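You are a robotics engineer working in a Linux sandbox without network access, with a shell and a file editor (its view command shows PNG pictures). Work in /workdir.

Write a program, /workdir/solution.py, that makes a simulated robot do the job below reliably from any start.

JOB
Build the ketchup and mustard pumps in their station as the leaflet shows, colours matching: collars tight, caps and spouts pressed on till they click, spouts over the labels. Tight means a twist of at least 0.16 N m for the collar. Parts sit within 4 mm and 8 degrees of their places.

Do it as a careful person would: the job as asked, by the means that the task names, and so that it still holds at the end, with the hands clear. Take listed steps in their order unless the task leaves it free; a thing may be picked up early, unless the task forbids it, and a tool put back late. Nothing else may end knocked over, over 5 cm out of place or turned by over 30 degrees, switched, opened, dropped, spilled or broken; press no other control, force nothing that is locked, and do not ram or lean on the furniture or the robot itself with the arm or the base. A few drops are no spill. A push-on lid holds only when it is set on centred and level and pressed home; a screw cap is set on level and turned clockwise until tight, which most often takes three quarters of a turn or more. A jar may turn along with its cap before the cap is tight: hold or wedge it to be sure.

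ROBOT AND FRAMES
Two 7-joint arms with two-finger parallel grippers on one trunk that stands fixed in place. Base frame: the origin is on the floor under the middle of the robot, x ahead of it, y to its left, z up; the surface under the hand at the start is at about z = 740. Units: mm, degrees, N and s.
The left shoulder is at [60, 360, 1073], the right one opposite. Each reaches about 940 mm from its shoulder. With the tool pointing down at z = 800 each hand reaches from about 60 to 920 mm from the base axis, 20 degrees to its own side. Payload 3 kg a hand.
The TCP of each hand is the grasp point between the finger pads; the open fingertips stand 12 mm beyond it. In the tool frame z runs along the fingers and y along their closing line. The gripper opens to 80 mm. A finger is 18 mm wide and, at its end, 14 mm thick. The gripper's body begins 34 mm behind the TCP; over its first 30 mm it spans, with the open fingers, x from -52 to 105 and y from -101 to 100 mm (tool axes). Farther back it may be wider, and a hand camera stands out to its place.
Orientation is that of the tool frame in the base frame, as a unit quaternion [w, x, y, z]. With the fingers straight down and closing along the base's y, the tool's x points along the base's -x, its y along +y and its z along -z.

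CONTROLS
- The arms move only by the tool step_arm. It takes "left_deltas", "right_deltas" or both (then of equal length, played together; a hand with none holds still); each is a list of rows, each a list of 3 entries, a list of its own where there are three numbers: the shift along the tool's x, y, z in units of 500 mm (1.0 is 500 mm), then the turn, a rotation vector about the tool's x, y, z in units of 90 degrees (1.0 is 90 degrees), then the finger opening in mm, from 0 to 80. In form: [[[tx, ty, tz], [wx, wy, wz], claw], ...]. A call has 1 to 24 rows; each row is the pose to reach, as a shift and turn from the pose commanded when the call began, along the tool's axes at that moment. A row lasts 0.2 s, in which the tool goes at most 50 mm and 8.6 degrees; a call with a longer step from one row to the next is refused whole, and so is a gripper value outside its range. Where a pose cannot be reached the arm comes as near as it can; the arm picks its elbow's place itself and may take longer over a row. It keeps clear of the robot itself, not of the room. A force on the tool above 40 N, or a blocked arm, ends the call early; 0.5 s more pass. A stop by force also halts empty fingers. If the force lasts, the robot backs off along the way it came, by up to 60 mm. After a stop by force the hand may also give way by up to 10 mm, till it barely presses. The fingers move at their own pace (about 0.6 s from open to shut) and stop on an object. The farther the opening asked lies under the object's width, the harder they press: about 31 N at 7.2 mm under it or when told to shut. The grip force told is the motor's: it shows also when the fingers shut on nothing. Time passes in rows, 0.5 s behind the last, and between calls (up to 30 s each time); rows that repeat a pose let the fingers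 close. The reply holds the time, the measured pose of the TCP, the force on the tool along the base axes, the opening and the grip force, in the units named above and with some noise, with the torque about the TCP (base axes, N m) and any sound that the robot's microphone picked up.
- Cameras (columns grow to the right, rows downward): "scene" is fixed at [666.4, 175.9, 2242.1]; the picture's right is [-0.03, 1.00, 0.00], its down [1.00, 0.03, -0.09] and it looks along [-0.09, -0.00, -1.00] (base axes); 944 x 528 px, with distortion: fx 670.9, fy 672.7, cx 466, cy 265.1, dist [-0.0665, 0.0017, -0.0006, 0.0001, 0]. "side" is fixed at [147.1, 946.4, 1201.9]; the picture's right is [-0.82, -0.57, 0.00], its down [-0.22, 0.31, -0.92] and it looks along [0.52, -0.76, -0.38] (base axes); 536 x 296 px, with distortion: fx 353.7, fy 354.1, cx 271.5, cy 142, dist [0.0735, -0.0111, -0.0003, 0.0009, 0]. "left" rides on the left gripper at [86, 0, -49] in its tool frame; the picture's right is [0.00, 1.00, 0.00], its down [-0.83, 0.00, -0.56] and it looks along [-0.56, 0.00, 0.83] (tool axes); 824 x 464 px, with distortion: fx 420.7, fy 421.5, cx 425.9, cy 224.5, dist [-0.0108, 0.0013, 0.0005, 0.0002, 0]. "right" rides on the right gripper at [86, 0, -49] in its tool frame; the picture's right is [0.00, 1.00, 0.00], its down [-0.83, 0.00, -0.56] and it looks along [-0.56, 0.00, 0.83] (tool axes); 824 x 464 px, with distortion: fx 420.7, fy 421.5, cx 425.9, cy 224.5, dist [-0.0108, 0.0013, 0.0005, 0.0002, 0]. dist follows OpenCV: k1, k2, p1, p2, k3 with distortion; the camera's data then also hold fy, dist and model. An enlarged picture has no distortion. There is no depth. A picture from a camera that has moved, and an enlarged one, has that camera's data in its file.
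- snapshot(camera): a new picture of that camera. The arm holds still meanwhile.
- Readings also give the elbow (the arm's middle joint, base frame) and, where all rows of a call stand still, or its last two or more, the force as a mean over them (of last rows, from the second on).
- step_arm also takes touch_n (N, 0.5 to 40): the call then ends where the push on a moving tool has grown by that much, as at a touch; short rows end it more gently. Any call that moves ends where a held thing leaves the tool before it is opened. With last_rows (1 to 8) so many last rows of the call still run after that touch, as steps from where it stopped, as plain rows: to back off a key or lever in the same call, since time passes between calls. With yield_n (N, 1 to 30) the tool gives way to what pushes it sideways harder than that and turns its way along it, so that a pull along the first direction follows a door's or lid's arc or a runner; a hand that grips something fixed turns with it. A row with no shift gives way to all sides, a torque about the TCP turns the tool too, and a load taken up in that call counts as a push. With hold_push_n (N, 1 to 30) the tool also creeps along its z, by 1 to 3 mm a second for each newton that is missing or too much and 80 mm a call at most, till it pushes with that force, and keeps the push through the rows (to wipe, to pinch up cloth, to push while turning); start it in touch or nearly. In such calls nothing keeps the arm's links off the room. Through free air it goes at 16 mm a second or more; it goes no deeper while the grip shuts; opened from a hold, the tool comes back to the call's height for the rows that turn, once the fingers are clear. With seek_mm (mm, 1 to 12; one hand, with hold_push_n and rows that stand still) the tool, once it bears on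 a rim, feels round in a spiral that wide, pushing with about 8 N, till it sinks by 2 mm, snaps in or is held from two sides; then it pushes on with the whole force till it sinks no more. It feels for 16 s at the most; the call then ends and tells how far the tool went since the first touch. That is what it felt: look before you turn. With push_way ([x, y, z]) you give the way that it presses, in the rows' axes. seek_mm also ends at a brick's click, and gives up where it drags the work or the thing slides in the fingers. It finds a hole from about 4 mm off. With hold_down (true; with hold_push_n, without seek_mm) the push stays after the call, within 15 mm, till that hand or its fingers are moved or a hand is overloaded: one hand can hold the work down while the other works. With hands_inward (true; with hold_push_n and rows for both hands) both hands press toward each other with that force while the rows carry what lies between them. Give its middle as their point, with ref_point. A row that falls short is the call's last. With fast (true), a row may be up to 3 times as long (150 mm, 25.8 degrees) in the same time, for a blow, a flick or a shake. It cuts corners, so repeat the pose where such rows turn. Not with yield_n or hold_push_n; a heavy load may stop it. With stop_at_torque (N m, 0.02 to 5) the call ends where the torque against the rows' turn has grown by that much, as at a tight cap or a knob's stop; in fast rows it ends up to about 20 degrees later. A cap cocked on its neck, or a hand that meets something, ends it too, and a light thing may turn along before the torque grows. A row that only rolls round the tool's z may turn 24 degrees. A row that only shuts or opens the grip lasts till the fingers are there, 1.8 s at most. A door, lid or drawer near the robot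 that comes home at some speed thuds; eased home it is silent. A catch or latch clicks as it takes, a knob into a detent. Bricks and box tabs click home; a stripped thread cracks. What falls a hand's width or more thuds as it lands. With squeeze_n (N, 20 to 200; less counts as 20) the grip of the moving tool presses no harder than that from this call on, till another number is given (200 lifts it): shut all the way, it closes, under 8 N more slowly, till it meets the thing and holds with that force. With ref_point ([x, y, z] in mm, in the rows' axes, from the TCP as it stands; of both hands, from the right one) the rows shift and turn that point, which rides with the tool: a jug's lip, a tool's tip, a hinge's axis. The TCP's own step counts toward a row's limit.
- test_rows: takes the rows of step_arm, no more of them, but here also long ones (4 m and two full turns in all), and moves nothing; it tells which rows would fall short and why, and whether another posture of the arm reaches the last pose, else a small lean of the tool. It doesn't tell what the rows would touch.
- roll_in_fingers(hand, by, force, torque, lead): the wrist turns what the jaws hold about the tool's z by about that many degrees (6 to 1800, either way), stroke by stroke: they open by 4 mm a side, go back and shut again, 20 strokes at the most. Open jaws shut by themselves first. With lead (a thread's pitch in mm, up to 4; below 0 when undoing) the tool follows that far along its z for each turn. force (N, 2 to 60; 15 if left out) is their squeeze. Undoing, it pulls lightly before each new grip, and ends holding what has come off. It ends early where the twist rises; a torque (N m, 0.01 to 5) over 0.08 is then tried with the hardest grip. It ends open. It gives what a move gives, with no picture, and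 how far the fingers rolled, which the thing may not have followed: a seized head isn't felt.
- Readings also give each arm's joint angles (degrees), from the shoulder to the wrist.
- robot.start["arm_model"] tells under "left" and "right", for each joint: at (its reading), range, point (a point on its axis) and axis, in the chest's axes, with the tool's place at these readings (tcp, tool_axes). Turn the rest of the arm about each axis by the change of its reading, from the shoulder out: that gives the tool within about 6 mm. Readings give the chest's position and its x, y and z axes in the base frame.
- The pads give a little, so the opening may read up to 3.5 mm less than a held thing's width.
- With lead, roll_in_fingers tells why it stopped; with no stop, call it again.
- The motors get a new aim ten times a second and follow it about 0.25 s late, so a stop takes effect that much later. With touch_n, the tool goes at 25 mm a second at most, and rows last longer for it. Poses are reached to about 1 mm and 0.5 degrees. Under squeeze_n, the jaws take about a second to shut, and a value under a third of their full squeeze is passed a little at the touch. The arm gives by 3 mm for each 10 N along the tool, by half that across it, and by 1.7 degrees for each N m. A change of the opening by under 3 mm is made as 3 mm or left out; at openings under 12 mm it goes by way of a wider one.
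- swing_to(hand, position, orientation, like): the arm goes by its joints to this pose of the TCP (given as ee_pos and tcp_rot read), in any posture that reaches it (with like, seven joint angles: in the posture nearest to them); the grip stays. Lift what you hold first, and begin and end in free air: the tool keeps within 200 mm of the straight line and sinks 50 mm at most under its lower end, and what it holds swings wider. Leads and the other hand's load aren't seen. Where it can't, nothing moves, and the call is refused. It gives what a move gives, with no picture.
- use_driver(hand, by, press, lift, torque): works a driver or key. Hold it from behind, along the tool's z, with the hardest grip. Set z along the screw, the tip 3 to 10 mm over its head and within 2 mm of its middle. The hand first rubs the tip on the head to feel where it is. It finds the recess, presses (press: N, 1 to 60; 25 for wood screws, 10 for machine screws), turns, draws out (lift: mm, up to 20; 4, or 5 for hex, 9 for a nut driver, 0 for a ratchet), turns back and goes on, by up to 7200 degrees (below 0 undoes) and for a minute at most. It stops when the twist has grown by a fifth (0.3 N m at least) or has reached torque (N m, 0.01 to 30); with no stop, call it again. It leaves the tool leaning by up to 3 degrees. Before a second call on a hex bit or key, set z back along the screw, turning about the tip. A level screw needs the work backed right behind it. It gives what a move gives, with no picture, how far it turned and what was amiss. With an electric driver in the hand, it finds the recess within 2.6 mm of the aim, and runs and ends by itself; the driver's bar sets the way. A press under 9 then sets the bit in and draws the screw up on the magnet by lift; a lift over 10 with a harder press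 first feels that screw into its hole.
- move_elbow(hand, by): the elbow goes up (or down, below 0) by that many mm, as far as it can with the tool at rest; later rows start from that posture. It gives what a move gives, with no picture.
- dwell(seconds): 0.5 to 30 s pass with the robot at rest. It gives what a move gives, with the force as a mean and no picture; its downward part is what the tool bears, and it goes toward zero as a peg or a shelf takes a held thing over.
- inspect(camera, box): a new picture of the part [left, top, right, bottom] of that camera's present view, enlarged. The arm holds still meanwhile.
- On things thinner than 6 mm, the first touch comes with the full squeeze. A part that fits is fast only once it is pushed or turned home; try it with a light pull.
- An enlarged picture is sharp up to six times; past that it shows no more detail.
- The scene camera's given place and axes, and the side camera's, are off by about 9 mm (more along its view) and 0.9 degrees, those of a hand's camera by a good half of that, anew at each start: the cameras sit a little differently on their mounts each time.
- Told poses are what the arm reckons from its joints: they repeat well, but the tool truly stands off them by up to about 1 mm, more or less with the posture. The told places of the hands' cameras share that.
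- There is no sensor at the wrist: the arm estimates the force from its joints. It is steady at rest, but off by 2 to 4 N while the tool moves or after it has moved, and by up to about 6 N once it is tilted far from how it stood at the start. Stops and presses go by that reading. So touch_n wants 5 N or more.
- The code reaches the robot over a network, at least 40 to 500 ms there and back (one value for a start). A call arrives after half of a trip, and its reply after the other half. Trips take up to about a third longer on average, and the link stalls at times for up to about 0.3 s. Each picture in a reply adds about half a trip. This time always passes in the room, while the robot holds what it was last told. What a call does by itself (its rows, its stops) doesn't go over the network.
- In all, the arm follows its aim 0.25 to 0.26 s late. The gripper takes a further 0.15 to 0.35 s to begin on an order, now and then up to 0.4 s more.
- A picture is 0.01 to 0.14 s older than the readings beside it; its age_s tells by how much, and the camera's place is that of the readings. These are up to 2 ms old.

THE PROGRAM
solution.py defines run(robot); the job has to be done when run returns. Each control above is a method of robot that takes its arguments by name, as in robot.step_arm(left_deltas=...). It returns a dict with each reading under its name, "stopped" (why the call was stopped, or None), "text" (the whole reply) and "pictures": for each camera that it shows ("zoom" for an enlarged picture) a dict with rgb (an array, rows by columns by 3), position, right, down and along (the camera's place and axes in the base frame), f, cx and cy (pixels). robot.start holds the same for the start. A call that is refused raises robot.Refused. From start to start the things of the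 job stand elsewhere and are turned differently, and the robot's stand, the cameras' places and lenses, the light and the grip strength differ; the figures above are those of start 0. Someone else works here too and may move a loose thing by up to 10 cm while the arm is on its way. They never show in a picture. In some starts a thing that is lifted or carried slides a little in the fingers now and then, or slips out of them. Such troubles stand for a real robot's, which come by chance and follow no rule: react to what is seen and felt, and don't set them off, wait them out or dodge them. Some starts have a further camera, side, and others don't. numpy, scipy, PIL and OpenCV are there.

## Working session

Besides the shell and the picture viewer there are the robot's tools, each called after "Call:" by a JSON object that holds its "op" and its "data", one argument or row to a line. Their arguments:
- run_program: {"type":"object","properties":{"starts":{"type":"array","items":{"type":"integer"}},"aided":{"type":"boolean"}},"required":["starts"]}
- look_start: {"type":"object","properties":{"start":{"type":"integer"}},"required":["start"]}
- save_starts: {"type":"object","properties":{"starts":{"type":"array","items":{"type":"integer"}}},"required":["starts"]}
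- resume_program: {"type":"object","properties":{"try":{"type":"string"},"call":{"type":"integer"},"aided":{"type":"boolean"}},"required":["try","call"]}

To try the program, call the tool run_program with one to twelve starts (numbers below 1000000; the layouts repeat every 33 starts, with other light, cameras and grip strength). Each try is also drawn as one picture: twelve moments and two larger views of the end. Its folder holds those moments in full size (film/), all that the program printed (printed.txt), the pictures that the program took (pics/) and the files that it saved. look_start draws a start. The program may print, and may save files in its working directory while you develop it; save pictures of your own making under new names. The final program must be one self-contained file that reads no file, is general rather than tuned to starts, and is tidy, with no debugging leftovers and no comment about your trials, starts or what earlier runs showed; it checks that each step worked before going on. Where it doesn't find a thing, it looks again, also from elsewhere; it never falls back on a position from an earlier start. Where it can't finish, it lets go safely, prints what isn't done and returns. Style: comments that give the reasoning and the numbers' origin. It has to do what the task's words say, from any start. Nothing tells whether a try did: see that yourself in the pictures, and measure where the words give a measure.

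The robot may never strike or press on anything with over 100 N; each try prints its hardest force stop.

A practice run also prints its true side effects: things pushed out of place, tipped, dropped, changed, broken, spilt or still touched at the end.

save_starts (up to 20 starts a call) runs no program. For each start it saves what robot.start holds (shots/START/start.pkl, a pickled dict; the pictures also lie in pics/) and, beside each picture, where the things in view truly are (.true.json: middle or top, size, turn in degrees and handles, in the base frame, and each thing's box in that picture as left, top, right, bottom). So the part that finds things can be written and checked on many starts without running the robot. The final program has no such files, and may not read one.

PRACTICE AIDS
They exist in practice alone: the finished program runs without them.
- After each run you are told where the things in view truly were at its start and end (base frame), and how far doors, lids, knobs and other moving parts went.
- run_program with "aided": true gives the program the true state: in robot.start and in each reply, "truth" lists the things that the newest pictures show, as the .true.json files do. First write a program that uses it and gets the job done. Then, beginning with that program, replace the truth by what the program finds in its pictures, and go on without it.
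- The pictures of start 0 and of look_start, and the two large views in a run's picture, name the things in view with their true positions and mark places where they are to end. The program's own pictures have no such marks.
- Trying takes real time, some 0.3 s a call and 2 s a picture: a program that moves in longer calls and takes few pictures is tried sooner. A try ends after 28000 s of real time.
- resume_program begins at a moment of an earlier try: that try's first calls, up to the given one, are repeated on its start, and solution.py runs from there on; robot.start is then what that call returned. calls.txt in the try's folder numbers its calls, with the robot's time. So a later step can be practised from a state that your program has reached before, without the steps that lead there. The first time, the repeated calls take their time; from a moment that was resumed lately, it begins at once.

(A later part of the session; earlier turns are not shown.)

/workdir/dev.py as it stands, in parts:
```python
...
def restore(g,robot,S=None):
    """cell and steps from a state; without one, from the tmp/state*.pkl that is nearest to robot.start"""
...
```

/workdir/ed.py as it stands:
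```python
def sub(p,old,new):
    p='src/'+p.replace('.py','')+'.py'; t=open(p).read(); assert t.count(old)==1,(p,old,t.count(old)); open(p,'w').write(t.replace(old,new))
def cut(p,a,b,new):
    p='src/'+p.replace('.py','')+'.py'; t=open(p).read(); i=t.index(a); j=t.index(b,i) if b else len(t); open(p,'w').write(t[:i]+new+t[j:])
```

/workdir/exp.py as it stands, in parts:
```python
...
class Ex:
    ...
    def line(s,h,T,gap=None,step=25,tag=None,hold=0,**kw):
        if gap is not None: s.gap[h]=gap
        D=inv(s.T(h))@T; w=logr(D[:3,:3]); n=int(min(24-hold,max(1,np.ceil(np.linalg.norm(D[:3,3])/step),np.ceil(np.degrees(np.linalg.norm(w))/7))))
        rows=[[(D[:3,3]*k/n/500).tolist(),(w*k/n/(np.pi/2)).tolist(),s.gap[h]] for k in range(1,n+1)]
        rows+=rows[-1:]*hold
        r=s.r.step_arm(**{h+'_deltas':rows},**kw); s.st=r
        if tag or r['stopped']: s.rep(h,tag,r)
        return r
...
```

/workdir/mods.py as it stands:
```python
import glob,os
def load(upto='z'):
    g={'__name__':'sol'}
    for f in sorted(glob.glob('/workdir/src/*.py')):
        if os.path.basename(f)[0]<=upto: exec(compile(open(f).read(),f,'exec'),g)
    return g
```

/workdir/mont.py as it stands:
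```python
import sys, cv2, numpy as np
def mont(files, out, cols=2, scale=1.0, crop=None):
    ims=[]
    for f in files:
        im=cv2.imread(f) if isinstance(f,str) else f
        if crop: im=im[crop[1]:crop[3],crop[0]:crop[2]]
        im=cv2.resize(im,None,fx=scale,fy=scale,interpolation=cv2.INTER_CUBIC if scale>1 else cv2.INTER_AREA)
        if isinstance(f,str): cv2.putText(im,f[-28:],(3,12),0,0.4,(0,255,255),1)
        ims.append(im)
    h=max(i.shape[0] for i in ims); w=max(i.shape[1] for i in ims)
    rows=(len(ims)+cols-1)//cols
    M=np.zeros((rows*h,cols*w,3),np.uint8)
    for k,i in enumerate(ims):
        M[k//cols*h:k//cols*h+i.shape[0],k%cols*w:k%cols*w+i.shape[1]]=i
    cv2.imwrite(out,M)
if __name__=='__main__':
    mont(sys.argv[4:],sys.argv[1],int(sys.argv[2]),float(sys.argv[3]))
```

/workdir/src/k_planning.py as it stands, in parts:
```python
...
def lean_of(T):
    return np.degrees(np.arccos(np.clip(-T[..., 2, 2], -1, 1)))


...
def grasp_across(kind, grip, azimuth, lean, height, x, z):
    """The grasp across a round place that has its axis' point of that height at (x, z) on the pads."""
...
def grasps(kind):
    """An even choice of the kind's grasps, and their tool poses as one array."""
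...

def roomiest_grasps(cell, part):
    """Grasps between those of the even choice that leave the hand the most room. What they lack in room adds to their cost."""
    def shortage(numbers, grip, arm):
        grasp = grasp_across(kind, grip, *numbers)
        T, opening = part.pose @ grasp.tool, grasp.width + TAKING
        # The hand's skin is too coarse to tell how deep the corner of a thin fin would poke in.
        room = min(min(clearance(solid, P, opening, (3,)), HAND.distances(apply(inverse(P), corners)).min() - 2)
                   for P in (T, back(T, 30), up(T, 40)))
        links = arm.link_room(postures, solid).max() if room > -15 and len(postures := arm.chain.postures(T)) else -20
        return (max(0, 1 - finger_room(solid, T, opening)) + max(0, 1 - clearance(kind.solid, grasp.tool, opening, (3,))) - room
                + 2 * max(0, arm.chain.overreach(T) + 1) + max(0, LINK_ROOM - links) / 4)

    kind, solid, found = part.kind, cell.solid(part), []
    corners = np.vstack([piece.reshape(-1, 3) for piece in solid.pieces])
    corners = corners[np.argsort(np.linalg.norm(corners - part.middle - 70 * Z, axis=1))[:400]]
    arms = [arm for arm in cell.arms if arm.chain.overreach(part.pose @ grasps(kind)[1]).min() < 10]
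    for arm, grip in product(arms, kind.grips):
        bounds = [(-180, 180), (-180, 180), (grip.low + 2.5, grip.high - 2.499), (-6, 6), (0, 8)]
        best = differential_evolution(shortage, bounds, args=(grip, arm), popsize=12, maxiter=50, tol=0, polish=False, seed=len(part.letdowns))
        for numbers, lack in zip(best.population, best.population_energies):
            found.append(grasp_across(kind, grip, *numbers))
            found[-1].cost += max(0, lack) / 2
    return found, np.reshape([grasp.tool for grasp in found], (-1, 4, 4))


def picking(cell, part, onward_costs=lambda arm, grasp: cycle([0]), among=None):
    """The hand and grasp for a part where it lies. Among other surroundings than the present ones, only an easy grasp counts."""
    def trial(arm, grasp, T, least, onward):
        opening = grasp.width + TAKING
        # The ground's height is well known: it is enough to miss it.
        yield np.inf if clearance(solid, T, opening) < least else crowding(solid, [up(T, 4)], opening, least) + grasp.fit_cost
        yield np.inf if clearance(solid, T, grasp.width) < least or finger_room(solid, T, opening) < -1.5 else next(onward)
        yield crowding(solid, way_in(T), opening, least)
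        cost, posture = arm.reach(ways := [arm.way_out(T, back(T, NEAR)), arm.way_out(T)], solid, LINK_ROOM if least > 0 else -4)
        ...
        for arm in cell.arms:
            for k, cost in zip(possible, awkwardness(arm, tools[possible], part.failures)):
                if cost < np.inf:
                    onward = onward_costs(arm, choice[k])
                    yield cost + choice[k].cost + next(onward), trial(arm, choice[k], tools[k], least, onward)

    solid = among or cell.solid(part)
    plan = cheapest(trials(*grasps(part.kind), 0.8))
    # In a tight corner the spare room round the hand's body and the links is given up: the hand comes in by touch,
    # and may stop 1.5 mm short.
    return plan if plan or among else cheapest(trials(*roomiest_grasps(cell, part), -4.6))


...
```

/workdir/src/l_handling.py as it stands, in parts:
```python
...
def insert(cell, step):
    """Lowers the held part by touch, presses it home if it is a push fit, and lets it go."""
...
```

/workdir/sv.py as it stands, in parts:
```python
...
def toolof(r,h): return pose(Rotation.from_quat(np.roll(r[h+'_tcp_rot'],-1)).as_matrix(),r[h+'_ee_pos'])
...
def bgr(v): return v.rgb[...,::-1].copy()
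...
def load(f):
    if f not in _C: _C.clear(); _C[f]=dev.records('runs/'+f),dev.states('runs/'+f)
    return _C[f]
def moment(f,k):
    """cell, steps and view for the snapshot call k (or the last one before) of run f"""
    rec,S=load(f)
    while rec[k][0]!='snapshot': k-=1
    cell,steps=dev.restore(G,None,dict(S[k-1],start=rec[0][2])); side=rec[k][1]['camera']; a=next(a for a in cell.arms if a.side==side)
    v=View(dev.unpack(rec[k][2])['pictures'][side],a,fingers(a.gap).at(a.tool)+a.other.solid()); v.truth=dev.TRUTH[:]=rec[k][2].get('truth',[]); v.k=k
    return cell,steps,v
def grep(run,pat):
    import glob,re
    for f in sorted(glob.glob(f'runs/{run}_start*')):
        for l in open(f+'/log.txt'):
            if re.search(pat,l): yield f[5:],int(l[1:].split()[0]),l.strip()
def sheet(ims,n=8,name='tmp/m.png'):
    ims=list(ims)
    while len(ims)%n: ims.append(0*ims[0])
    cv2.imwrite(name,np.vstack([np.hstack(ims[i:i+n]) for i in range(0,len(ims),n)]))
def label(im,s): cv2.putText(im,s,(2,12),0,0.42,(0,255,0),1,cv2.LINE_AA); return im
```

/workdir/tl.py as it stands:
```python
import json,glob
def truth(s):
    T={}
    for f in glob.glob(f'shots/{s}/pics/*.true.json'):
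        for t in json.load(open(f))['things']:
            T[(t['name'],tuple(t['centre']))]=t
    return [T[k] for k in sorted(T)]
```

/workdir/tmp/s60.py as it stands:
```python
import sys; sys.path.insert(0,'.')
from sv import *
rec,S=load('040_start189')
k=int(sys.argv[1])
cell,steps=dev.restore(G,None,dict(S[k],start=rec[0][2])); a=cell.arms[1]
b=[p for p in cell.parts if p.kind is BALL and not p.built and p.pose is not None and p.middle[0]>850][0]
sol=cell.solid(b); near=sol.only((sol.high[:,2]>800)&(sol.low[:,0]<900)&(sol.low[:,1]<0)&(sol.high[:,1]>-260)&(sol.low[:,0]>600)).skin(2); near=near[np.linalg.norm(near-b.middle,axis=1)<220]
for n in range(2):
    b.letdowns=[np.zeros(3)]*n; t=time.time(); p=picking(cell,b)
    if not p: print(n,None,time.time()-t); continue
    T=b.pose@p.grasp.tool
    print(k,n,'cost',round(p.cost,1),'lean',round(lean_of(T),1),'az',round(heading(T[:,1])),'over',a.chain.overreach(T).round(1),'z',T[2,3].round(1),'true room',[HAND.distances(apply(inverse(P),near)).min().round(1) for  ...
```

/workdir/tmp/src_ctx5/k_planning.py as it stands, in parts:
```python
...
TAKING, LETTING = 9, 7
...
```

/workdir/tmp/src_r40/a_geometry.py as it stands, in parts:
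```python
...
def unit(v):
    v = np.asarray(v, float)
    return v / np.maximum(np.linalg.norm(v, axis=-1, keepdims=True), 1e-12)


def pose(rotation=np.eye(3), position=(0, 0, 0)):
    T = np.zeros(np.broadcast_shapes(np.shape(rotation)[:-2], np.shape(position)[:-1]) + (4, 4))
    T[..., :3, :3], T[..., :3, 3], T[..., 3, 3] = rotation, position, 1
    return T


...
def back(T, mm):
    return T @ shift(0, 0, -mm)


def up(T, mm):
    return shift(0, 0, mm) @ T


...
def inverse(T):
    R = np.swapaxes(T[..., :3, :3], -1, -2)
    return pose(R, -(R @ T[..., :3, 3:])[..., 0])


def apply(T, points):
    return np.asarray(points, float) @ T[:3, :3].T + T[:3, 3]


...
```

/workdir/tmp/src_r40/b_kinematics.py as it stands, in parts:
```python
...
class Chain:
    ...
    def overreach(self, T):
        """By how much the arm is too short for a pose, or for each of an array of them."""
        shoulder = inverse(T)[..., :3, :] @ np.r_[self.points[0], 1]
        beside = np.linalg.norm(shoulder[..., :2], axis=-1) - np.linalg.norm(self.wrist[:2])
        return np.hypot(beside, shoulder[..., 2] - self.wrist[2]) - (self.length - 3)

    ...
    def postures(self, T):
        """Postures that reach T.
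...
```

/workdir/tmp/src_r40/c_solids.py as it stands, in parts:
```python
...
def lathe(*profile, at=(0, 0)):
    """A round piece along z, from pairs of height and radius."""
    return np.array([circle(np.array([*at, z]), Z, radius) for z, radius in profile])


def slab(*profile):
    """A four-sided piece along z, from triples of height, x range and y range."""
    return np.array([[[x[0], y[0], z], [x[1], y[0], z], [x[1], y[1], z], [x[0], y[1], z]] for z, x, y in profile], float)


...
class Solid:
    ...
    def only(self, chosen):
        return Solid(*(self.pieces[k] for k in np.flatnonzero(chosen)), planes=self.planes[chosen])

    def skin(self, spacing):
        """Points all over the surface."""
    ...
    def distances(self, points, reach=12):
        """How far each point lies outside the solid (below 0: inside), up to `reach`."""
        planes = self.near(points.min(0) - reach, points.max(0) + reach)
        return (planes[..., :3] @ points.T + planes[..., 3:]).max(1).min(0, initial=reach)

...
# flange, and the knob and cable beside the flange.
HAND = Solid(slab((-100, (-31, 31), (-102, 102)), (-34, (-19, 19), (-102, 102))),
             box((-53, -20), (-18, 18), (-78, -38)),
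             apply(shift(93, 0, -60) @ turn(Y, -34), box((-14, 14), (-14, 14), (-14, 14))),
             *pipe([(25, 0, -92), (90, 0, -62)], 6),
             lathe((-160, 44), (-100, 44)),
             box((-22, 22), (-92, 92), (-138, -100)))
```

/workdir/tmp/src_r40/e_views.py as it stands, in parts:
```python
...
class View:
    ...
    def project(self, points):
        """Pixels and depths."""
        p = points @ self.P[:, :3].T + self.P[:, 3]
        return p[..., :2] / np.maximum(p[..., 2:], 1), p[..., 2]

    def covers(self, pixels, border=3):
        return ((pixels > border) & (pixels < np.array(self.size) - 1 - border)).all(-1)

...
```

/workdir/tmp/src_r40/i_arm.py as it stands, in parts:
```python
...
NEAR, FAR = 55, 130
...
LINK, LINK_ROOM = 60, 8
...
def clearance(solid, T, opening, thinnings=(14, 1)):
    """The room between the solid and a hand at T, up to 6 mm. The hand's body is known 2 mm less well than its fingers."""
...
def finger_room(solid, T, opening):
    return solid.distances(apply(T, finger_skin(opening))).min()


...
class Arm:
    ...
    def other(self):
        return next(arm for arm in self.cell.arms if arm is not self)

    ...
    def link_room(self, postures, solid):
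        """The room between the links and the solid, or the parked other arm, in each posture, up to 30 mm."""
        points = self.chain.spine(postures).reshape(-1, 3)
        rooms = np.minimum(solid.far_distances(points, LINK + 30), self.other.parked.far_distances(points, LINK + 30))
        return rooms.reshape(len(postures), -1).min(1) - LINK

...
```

```bash
cd /workdir && cat > tmp/s62.py <<'E'
import sys; sys.path.insert(0,'.')
from sv import *
NEW=Solid(slab((-100,(-22,22),(-102,102)),(-34,(-19.5,19.5),(-102,102))),lathe((-100,32),(-76,32)))
OLD=Solid(HAND.pieces[0])
C=[]
for run in '038','039','040':
  for f,k,l in grep(run,r'\] held '):
    cell,steps,v=moment(f,k); T=v.arm.other.tool
    d=unit(apply(inverse(T),v.eye)-[0,0,-70]); px=v.project(apply(T,np.array([[0,0,-70.],[0,0,-100]])))[0]
    if v.covers(px,20).all():
        im=bgr(v)
        for S,col in (OLD,(0,0,255)),(NEW,(0,255,0)):
            for p in S.pieces:
                P=v.project(apply(T,p))[0].astype(np.int32)
                for ring in P: cv2.polylines(im,[ring],True,col,1,cv2.LINE_AA)
                if P.shape[1]==4:
                    for a,b in zip(*P): cv2.line(im,tuple(map(int,a)),tuple(map(int,b)),col,1,cv2.LINE_AA)
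        C.append((abs(d[0]),label(im,f'{f} {k} {d*100}')))
C.sort(key=lambda c:c[0]); print(len(C),[round(c[0],2) for c in C]); sheet([c[1] for c in C[:4]],2)
E
python tmp/s62.py
```

```text
16 [np.float64(0.0), np.float64(0.0), np.float64(0.0), np.float64(0.0), np.float64(0.01), np.float64(0.01), np.float64(0.01), np.float64(0.01), np.float64(0.02), np.float64(0.02), np.float64(0.02), np.float64(0.02), np.float64(0.03), np.float64(0.13), np.float64(0.14), np.float64(0.26)]
```

View /workdir/tmp/m.png

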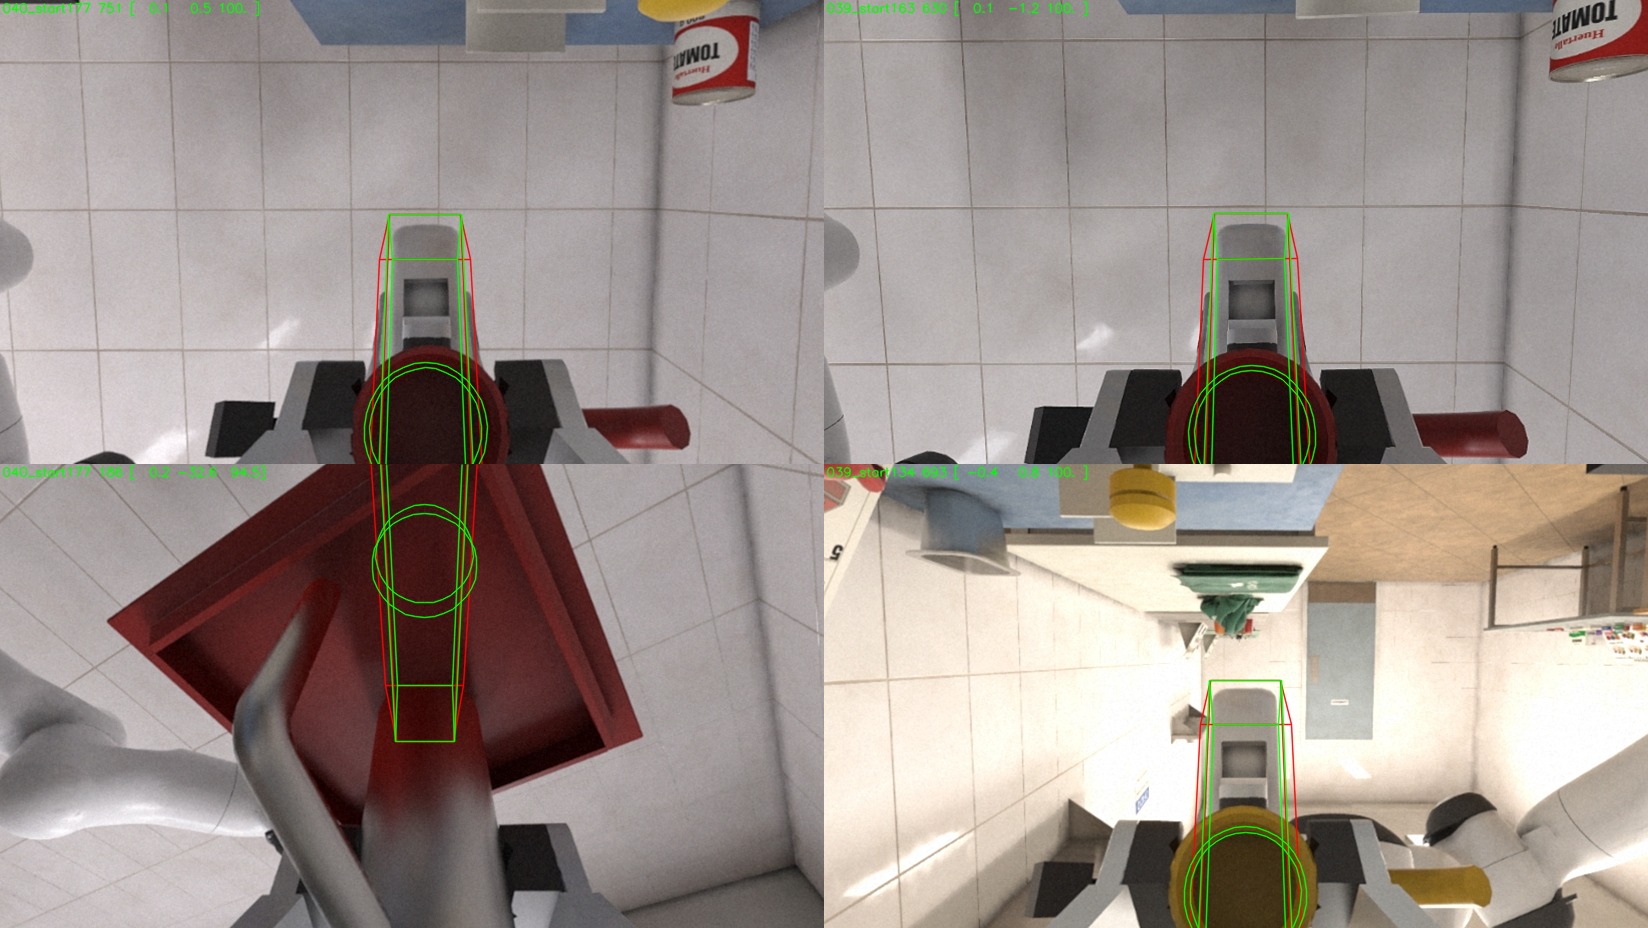

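```bash
cd /workdir && grep -n -B6 "^HAND" src/c_solids.py && python - <<'E'
from ed import *
sub('c_solids','''HAND = Solid(slab((-100, (-31, 31), (-102, 102)), (-34, (-19, 19), (-102, 102))),
''','''HAND = Solid(slab((-100, (-25, 25), (-102, 102)), (-34, (-19, 19), (-102, 102))),
             lathe((-100, 32), (-70, 22)),
''')
E
sed -i 's/for n in range(2)/for n in range(3)/' tmp/s60.py; (python tmp/s60.py 157 | sed 's/np.float64//g' & python tmp/s60.py 694 | sed 's/np.float64//g'; wait)
```

```text
115-    flare = slab((-22, (-11, 11), (inner, inner + 26)), (-7, (-9.5, 9.5), (inner, inner + 15)))
116-    return Solid(*(piece * [1, side, 1] for piece in (tip, root, flare) for side in (1, -1)))
117-
118-
119-# The hand behind the fingers, as the other hand's camera shows it: palm, plug box, camera, its stalk,
120-# flange, and the knob and cable beside the flange.
121:HAND = Solid(slab((-100, (-31, 31), (-102, 102)), (-34, (-19, 19), (-102, 102))),
694 0 cost 13.0 lean 21.6 az -82 over -0.9 z 756.5 true room [(-1.6), (-1.2), (-1.2)] finger 2.1 15 at [ -38.    19.3 -101.6] cam [92.  13.3 36.9]
694 1 cost 12.4 lean 21.7 az -82 over -0.9 z 756.5 true room [(-1.6), (-0.7), (-1.0)] finger 2.0 16 at [ -37.8   19.7 -101.6] cam [92.1 12.7 36.9]
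694 2 cost 12.9 lean 21.6 az -82 over -1.0 z 756.5 true room [(-1.6), (-1.2), (-1.2)] finger 2.1 15 at [ -37.9   19.3 -101.6] cam [92.  13.2 36.9]
157 0 cost 15.2 lean 20.9 az 101 over -2.3 z 755.3 true room [(-8.2), (-9.8), (-11.4)] finger 0.9 19 at [ 99.5  -5.8 -59.7] cam [-91.6 -18.4 -35.6]
157 1 cost 16.9 lean 21.7 az 101 over -1.7 z 756.0 true room [(-7.2), (-8.7), (-10.2)] finger 1.6 18 at [101.2  -6.8 -61.4] cam [-91.3 -17.5 -36.9]
157 2 cost 17.0 lean 21.7 az 101 over -2.1 z 756.3 true room [(-7.0), (-8.5), (-10.0)] finger 1.8 21 at [101.   -7.  -61.1] cam [-91.3 -17.4 -37. ]
```

```bash
cd /workdir && python - <<'E'
from ed import *
cut('k_planning','def roomiest_grasps','def picking','''def roomiest_grasps(cell, part):
    """Grasps between those of the even choice that leave the hand the most room. What they lack in room adds to their cost."""
    def body_room(T):
        # A thin fin would slip through the points of the hand's skin: here the things' skin is taken.
        return min(HAND.distances(apply(inverse(P), things)).min() for P in (T, back(T, 25), back(T, NEAR), up(T, 40)))

    def shortage(numbers, grip, arm):
        grasp = grasp_across(kind, grip, *numbers)
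        T, opening = part.pose @ grasp.tool, grasp.width + TAKING
        room = min(clearance(solid, P, opening, (3,)) for P in (T, back(T, 30)))
        room = min(room, body_room(T) - 2) if room > -10 else room - 30
        links = arm.link_room(postures, solid).max() if room > -15 and len(postures := arm.chain.postures(T)) else -20
        return (max(0, 1 - finger_room(solid, T, opening)) + max(0, 1 - clearance(kind.solid, grasp.tool, opening, (3,))) - room
                + 2 * max(0, arm.chain.overreach(T) + 1) + max(0, LINK_ROOM - links) / 4)

    kind, solid, found = part.kind, cell.solid(part), []
    things = solid.only((solid.high - solid.low).max(1) < 600).skin(8)
    things = things[np.argsort(np.linalg.norm(things - part.middle - 90 * Z, axis=1))[:2000]]
    arms = [arm for arm in cell.arms if arm.chain.overreach(part.pose @ grasps(kind)[1]).min() < 10]
    for arm, grip in product(arms, kind.grips):
        bounds = [(-180, 180), (-180, 180), (grip.low + 2.5, grip.high - 2.499), (-6, 6), (0, 8)]
        best = differential_evolution(shortage, bounds, args=(grip, arm), popsize=12, maxiter=50, tol=0, polish=False, seed=len(part.letdowns))
        for numbers, lack in zip(best.population, best.population_energies):
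            grasp = grasp_across(kind, grip, *numbers)
            grasp.cost += max(0, lack) / 2
            found += [grasp] * (body_room(part.pose @ grasp.tool) > -3)
    return found, np.reshape([grasp.tool for grasp in found], (-1, 4, 4))


''')
sub('k_planning','''    # In a tight corner the spare room round the hand's body and the links is given up: the hand comes in by touch,
    # and may stop 1.5 mm short.''','''    # In a tight corner the spare room round the hand's body and the links is given up, and the 2.5 mm by which
    # the hand's model is too large.''')
sub('c_solids','# flange, and the knob and cable beside the flange.','# flange, and the knob and cable beside the flange. The palm widens towards the flange.')
E
sed -i 's/(body_room(part.pose @ grasp.tool) > -3)/int(body_room(part.pose @ grasp.tool) > -3)/' src/k_planning.py
(python tmp/s60.py 157 | sed 's/np.float64//g' & python tmp/s60.py 694 | sed 's/np.float64//g'; wait); cat > tmp/s63.py <<'E'
import sys; sys.path.insert(0,'.')
from sv import *
import re
L=[x for r in ('033','036','038','039','040') for x in grep(r,r'PICK.* -3.5$') if 'ball right' not in x[2]]
for f,k,l in L[int(sys.argv[1])::2]:
    rec,S=load(f); cell,steps=dev.restore(G,None,dict(S[k],start=rec[0][2])); w=l.split(); col,name=w[3],w[4]
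    side=w[5]; tgt=next(toolof(rec[j][2],side) for j in range(k+1,k+14) if rec[j][0]=='step_arm' and 'touch_n' in rec[j][1])
    part=min((p for p in cell.parts if p.kind.name==name and p.shade==col and p.pose is not None),key=lambda p:np.linalg.norm(p.middle-tgt[:3,3]))
    t=time.time(); p=picking(cell,part)
    print(f,k,' '.join(w[3:10]),'->',p and (p.arm.side,round(p.cost,1),round(lean_of(part.pose@p.grasp.tool)),p.least),round(time.time()-t),flush=True)
E
(python tmp/s63.py 0 & python tmp/s63.py 1; wait) 2>&1 | sed 's/np.float64//g'
```

```text
694 0 cost 14.0 lean 21.8 az 97 over -1.0 z 756.6 true room [(-1.6), (-1.1), (-2.3)] finger 2.1 25 at [ 23.  -22.1 -95.8] cam [-92.2 -11.  -37.1]
694 1 cost 12.6 lean 21.7 az -82 over -1.0 z 756.5 true room [(-1.6), (-0.9), (-1.2)] finger 2.0 22 at [ -37.8   19.5 -101.6] cam [92.  13.  36.9]
694 2 cost 14.0 lean 21.8 az 97 over -1.0 z 756.5 true room [(-1.7), (-1.1), (-2.3)] finger 2.1 25 at [ 22.9 -22.1 -95.8] cam [-92.2 -11.  -37.1]
157 0 cost 14.7 lean 21.0 az 96 over -1.0 z 755.8 true room [(-3.6), (-2.1), (-0.8)] finger 1.4 26 at [ 20.9 -21.8 -96.4] cam [-92.9  -9.4 -35.8]
157 1 cost 14.4 lean 20.4 az -82 over -1.0 z 755.4 true room [(-3.4), (-1.7), (-2.0)] finger 1.0 25 at [-21.3  20.1 -96.4] cam [92.9 12.4 34.8]
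157 2 cost 14.8 lean 20.9 az 96 over -0.9 z 755.8 true room [(-3.7), (-2.1), (-0.9)] finger 1.3 25 at [ 20.9 -21.7 -96.3] cam [-93.   -9.5 -35.6]
Still running in the background as job /tmp/bash_jobs.1000/be32fcb8eba1 (pid 15345).
```

```bash
cd /workdir; cat /tmp/bash_jobs.1000/be32fcb8eba1/stdout | tail -40; ls /tmp/bash_jobs.1000/be32fcb8eba1; cat tmp/s63.py; nproc
```

```text
694 0 cost 14.0 lean 21.8 az 97 over -1.0 z 756.6 true room [(-1.6), (-1.1), (-2.3)] finger 2.1 25 at [ 23.  -22.1 -95.8] cam [-92.2 -11.  -37.1]
694 1 cost 12.6 lean 21.7 az -82 over -1.0 z 756.5 true room [(-1.6), (-0.9), (-1.2)] finger 2.0 22 at [ -37.8   19.5 -101.6] cam [92.  13.  36.9]
694 2 cost 14.0 lean 21.8 az 97 over -1.0 z 756.5 true room [(-1.7), (-1.1), (-2.3)] finger 2.1 25 at [ 22.9 -22.1 -95.8] cam [-92.2 -11.  -37.1]
157 0 cost 14.7 lean 21.0 az 96 over -1.0 z 755.8 true room [(-3.6), (-2.1), (-0.8)] finger 1.4 26 at [ 20.9 -21.8 -96.4] cam [-92.9  -9.4 -35.8]
157 1 cost 14.4 lean 20.4 az -82 over -1.0 z 755.4 true room [(-3.4), (-1.7), (-2.0)] finger 1.0 25 at [-21.3  20.1 -96.4] cam [92.9 12.4 34.8]
157 2 cost 14.8 lean 20.9 az 96 over -0.9 z 755.8 true room [(-3.7), (-2.1), (-0.9)] finger 1.3 25 at [ 20.9 -21.7 -96.3] cam [-93.   -9.5 -35.6]
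pid
stderr
stdout
waiter
import sys; sys.path.insert(0,'.')
from sv import *
import re
L=[x for r in ('033','036','038','039','040') for x in grep(r,r'PICK.* -3.5$') if 'ball right' not in x[2]]
for f,k,l in L[int(sys.argv[1])::2]:
    rec,S=load(f); cell,steps=dev.restore(G,None,dict(S[k],start=rec[0][2])); w=l.split(); col,name=w[3],w[4]
    side=w[5]; tgt=next(toolof(rec[j][2],side) for j in range(k+1,k+14) if rec[j][0]=='step_arm' and 'touch_n' in rec[j][1])
    part=min((p for p in cell.parts if p.kind.name==name and p.shade==col and p.pose is not None),key=lambda p:np.linalg.norm(p.middle-tgt[:3,3]))
    t=time.time(); p=picking(cell,part)
    print(f,k,' '.join(w[3:10]),'->',p and (p.arm.side,round(p.cost,1),round(lean_of(part.pose@p.grasp.tool)),p.least),round(time.time()-t),flush=True)
2
```

```bash
cd /workdir; cat src/m_tidying.py; cat src/n_job.py
```

```text
# ----------------------------------------------------------------------------------------------
# Making room. A part that lies in a tight corner is laid on a free patch before the pumps grow in the way.
# ----------------------------------------------------------------------------------------------

# The wall between the station's wells is this thick, and the fingers open this wide to push the station.
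PARTITION, SHOVING = 32, 50


def costs_in_turn(cell):
    """For each small part, the cost of an easy grasp when its turn has come."""
    places, costs = [part.place for part in cell.parts], {}
    for step in leaflet_steps():
        step.part = choose_part(cell, step)
        if step.kind is not BODY and step.part.pose is not None:
            plan = picking(cell, step.part, among=cell.solid(step.part))
            costs[step.part] = plan.cost if plan else np.inf
        step.settle(cell)
    for part, place in zip(cell.parts, places):
        part.place, part.built = place, False
    return costs


def blockers(cell, part):
    """The nearest small loose part without which a hand could get at this one, if there is any."""
    loose = [other for other in cell.parts if other is not part and other.kind is not BODY and other.pose is not None]
    loose.sort(key=lambda other: np.linalg.norm(other.middle - part.middle))
    return list(islice((other for other in loose[:3] if picking(cell, part, among=cell.solid(part, other))), 1))


def station_detour(cell, stuck, hemmed):
    """If the station blocks a stuck part: a place a little nearer to the robot where it doesn't, the parts that
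    can then be had with ease, and the parts in its way."""
    def easy_cost(part, station, without):
        plan = picking(cell, part, among=cell.without_station(*without) + station)
        return plan.cost if plan else 10

    def trial(T):
        swept = np.vstack([apply(P, skin) for P in between(home, T, 10, 10)])
        yield 0 if furniture.distances(swept).min() > least else np.inf
        in_way = [part for part in cell.parts if part.pose is not None and part.kind.solid.at(part.pose).distances(swept).min() < 8]
        yield sum(5 if part.kind is BODY else 1 for part in in_way)
        yield from (easy_cost(part, STATION.at(T), hemmed + in_way) for part in behind)
        yield Plan(home=home, aside=T, behind=behind, in_way=in_way)

    home, skin, furniture = cell.station, STATION.skin(10), cell.room.only(cell.room.high[:, 2] > TABLE)
    behind = [part for part in hemmed if stuck and easy_cost(part, Solid(), hemmed) < 10 == easy_cost(part, STATION.at(home), hemmed)]
    # The station may stand close by a rack to begin with.
    least = min(4, furniture.distances(apply(home, skin)).min() - 0.5)
    shifts = product((-30, -50, -70), range(-60, 61, 20)) if set(behind) & set(stuck) else []
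    return cheapest((np.hypot(x, y) / 60, trial(shift(x, y, 0) @ home)) for x, y in shifts)


def clearing_plan(cell):
    """The parts to be laid elsewhere, in their order, and the station's detour if it needs one. A part is stuck if
    the hand would brush something on its way to it."""
    hemmed, stuck = [], []
    for part, later in costs_in_turn(cell).items():
        if later > 3:
            now = plan.cost if (plan := picking(cell, part)) else np.inf
            log("hemmed", part, part.middle, round(later, 1), round(now, 1))
            if now > 7:
                first = blockers(cell, part)
                hemmed, stuck = [*first, *hemmed, part], stuck + [part] * (not first)
            elif later > now + 1:
                hemmed.append(part)
    if detour := station_detour(cell, stuck, hemmed):
        log("detour", detour.aside[:3, 3] - detour.home[:3, 3], round(detour.cost, 1), *detour.in_way)
        hemmed, cell.reserved = detour.in_way + hemmed, STATION.at(detour.home) + STATION.at(detour.aside)
    for part in hemmed:
        part.to_clear = 3
    return hemmed, detour


def clear_away(cell, hemmed, in_work=None):
    """Lays the hemmed-in parts on free patches, as far as they can be got at. What a setback has left of that, in
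    a hand or astray, comes first."""
    for part in cell.parts:
        if part is not in_work and part.holder:
            set_down(cell, part)
        elif part is not in_work and part.pose is None and part.last_seen is not None:
            cell.search(part)
    for part in hemmed:
        if part.to_clear and part is not in_work and not part.built and part.pose is not None and (plan := picking(cell, part)):
            part.to_clear -= 1
            pick(cell, part, plan)
            part.to_clear = 0
            set_down(cell, part)


def move_station(cell, goal):
    """Carries the empty station there by its partition, just clear of the table, and finds it again."""
    def trial(arm, T):
        yield awkwardness(arm, T, []) + crowding(solid, [T, *way_in(T)], opening)
        cost, posture = arm.reach(ways := [arm.way_out(T), [T, motion @ T]], solid)
        yield cost
        yield Plan(arm=arm, tool=T, gate=ways[0][-1], posture=posture)

    if apart(cell.station, goal)[0] < 3:
        return
    solid, motion, opening = cell.solid(), goal @ inverse(cell.station), PARTITION + 2 * TAKING
    plan = cheapest((0, trial(arm, cell.station @ leaning((0, 0, -10), azimuth, lean)))
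                    for arm, azimuth, lean in product(cell.arms, (90, -90), (0, 10, -10)))
    if plan is None:
        raise Setback("no hand gets at the station")
    arm, T, cell.station_in_doubt = plan.arm, plan.tool, True
    arm.swing(plan.gate, plan.posture)
    arm.opening = opening
    arm.descend(up(T, 30))
    arm.feel_way(T)
    arm.set_fingers(0)
    if abs(arm.gap - PARTITION + 1) > 3:
        raise Setback("the fingers got no hold of the station")
    # The arm gives by 3 mm for each 10 N that it bears.
    arm.play([P for A, B in pairwise([T, up(T, 10), up(motion @ T, 10), motion @ T]) for P in between(A, B, 5, 5)])
    arm.let_go()
    cell.station = goal
    cell.search_station()
    if apart(cell.station, goal)[0] > 4:
        raise Setback("the station isn't where it should be")


def clear_behind_station(cell, detour):
    """Moves the station aside, lays the parts that it blocked elsewhere, and puts it back."""
    if any(part.to_clear for part in detour.behind):
        clear_away(cell, detour.in_way)
        move_station(cell, detour.aside)
    # The parts may block each other.
    clear_away(cell, 2 * detour.behind)
    move_station(cell, detour.home)


def shoving(cell, part):
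    """If the part has rolled into the gap by the station's end: a push on that end which widens the gap. The fingers
    are open, so that the station slides straight."""
    def trial(arm, T):
        yield awkwardness(arm, T, []) + crowding(solid, [T, *way_in(T)], SHOVING)
        end = shift((length + finger_room(STATION.at(frame), T, SHOVING)) * way) @ T
        yield crowding(others, [*between(T, end, 10, 10), *way_in(end)], SHOVING)
        cost, posture = arm.reach(ways := [arm.way_out(T), arm.way_out(T, end)], solid)
        yield cost
        yield Plan(arm=arm, tool=T, end=end, motion=shift(length * way), gate=ways[0][-1], posture=posture)

    # This frame's x points to the part's side.
    frame = max(cell.station, cell.station @ turn(Z, 180), key=lambda T: apply(inverse(T), part.middle)[0])
    solid, others = cell.solid(), cell.without_station(*(other for other in cell.parts if other.built))
    way, far_end = -frame[:3, 0], apply(frame, np.mgrid[-132:-131, -62:63:4, -92:0:4].reshape(3, -1).T)
    length = next((mm for mm in range(cell.station_play) if others.distances(far_end + mm * way).min() < 2.5), cell.station_play)
    x, y, _ = apply(inverse(frame), part.middle)
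    stands = product(cell.arms, (146, 150), (0, 180), (0, 15, -15)) if length > 15 and 132 < x < 190 and abs(y) < 90 else []
    return cheapest((0, trial(arm, frame @ leaning((stand, 0, -10), azimuth, lean))) for arm, stand, azimuth, lean in stands)


def shove_station(cell, plan):
    arm, cell.station_play, cell.station_in_doubt = plan.arm, 0, True
    arm.swing(plan.gate, plan.posture)
    arm.opening = SHOVING
    arm.descend(up(plan.tool, 30))
    arm.feel_way(plan.tool)
    if apart(arm.tool, plan.tool)[0] < 3:
        arm.play(between(arm.tool, plan.end, 4, 4))
        cell.move_built(plan.motion)
        # Fingers that still bear on the wall would lift it.
        arm.move(between(plan.end, plan.tool, 10, 10)[0])
# ----------------------------------------------------------------------------------------------
# The job.
# ----------------------------------------------------------------------------------------------

# An action is given up after so many setbacks in all, or of one kind.
TRIES, SAME_TRIES = 16, 6


def withdraw(cell):
    """After a setback both hands get clear of the work; one that holds a part keeps it."""
    for arm in cell.arms:
        room = (cell.solid() + arm.other.hand()).distances(arm.tool[None, :3, 3], 50)[0]
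        if arm.load is None and (arm.opening == 0 or room < 50):
            with suppress(Setback):
                arm.let_go(80)
    for arm in cell.arms:
        with suppress(Setback):
            arm.rise()


def persevere(cell, name, action, *arguments):
    """Takes an action up again after each setback. Tells whether it is done."""
    setbacks, cell.dead_ends = [], []
    while len(setbacks) < TRIES and max(map(setbacks.count, setbacks), default=0) < SAME_TRIES:
        try:
            if cell.station_in_doubt:
                cell.search_station()
            action(cell, *arguments)
            return True
        except Setback as setback:
            print(f"{name}: {setback}")
            # A setback that comes again is no mischance: the next plan is to differ.
            if str(setback) in setbacks:
                cell.dead_ends.append(cell.last_gate)
            setbacks.append(str(setback))
            withdraw(cell)
    return False


def carry_out(cell, step, hemmed):
    clear_away(cell, hemmed, step.part)
    put_in(cell, step)
    if step.kind is COLLAR:
        screw_down(cell, step)
    elif step.kind in (CAP, SPOUT):
        press_home(cell, step)


def run(robot):
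    cell, steps = Cell(robot), leaflet_steps()
    # What three tours don't show is sought again when its turn comes.
    for _ in range(3):
        if cell.station is None or any(part.pose is None for part in cell.parts):
            cell.survey(cell.tour())
    if cell.station is not None:
        hemmed, detour = clearing_plan(cell)
        if detour:
            persevere(cell, "making room", clear_behind_station, detour)
        while steps and persevere(cell, steps[0].name, carry_out, steps[0], hemmed):
            steps.pop(0)
    for arm in cell.arms:
        with suppress(Setback):
            if arm.load:
                set_down(cell, arm.load)
        with suppress(Setback):
            arm.park()
    print("Not done: " + ", ".join(step.name for step in steps) if steps else "Both pumps are built.")
```

```bash
cd /workdir; ps aux | grep -v grep | grep python | head; cat /tmp/bash_jobs.1000/be32fcb8eba1/stderr | tail; ls -la tmp/*.out tmp/*.txt 2>/dev/null | tail -5; ls -lat tmp | head -8
```

```text
-rw-r--r-- 1 agent agent 5990 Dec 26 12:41 tmp/o56_k.txt
-rw-r--r-- 1 agent agent 9549 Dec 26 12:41 tmp/o56_s.txt
-rw-r--r-- 1 agent agent  480 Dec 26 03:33 tmp/p1.txt
-rw-r--r-- 1 agent agent  657 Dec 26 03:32 tmp/p2.txt
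-rw-r--r-- 1 agent agent  283 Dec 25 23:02 tmp/tf.out
total 57676
-rw-r--r--  1 agent agent     781 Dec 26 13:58 s63.py
drwxr-xr-x 13 agent agent    4096 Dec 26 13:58 .
-rw-r--r--  1 agent agent    1033 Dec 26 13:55 s60.py
-rw-r--r--  1 agent agent 2332613 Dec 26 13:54 m.png
-rw-r--r--  1 agent agent     979 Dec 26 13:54 s62.py
-rw-r--r--  1 agent agent     625 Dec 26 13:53 s61.py
-rw-r--r--  1 agent agent    1389 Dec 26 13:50 s59.py
```

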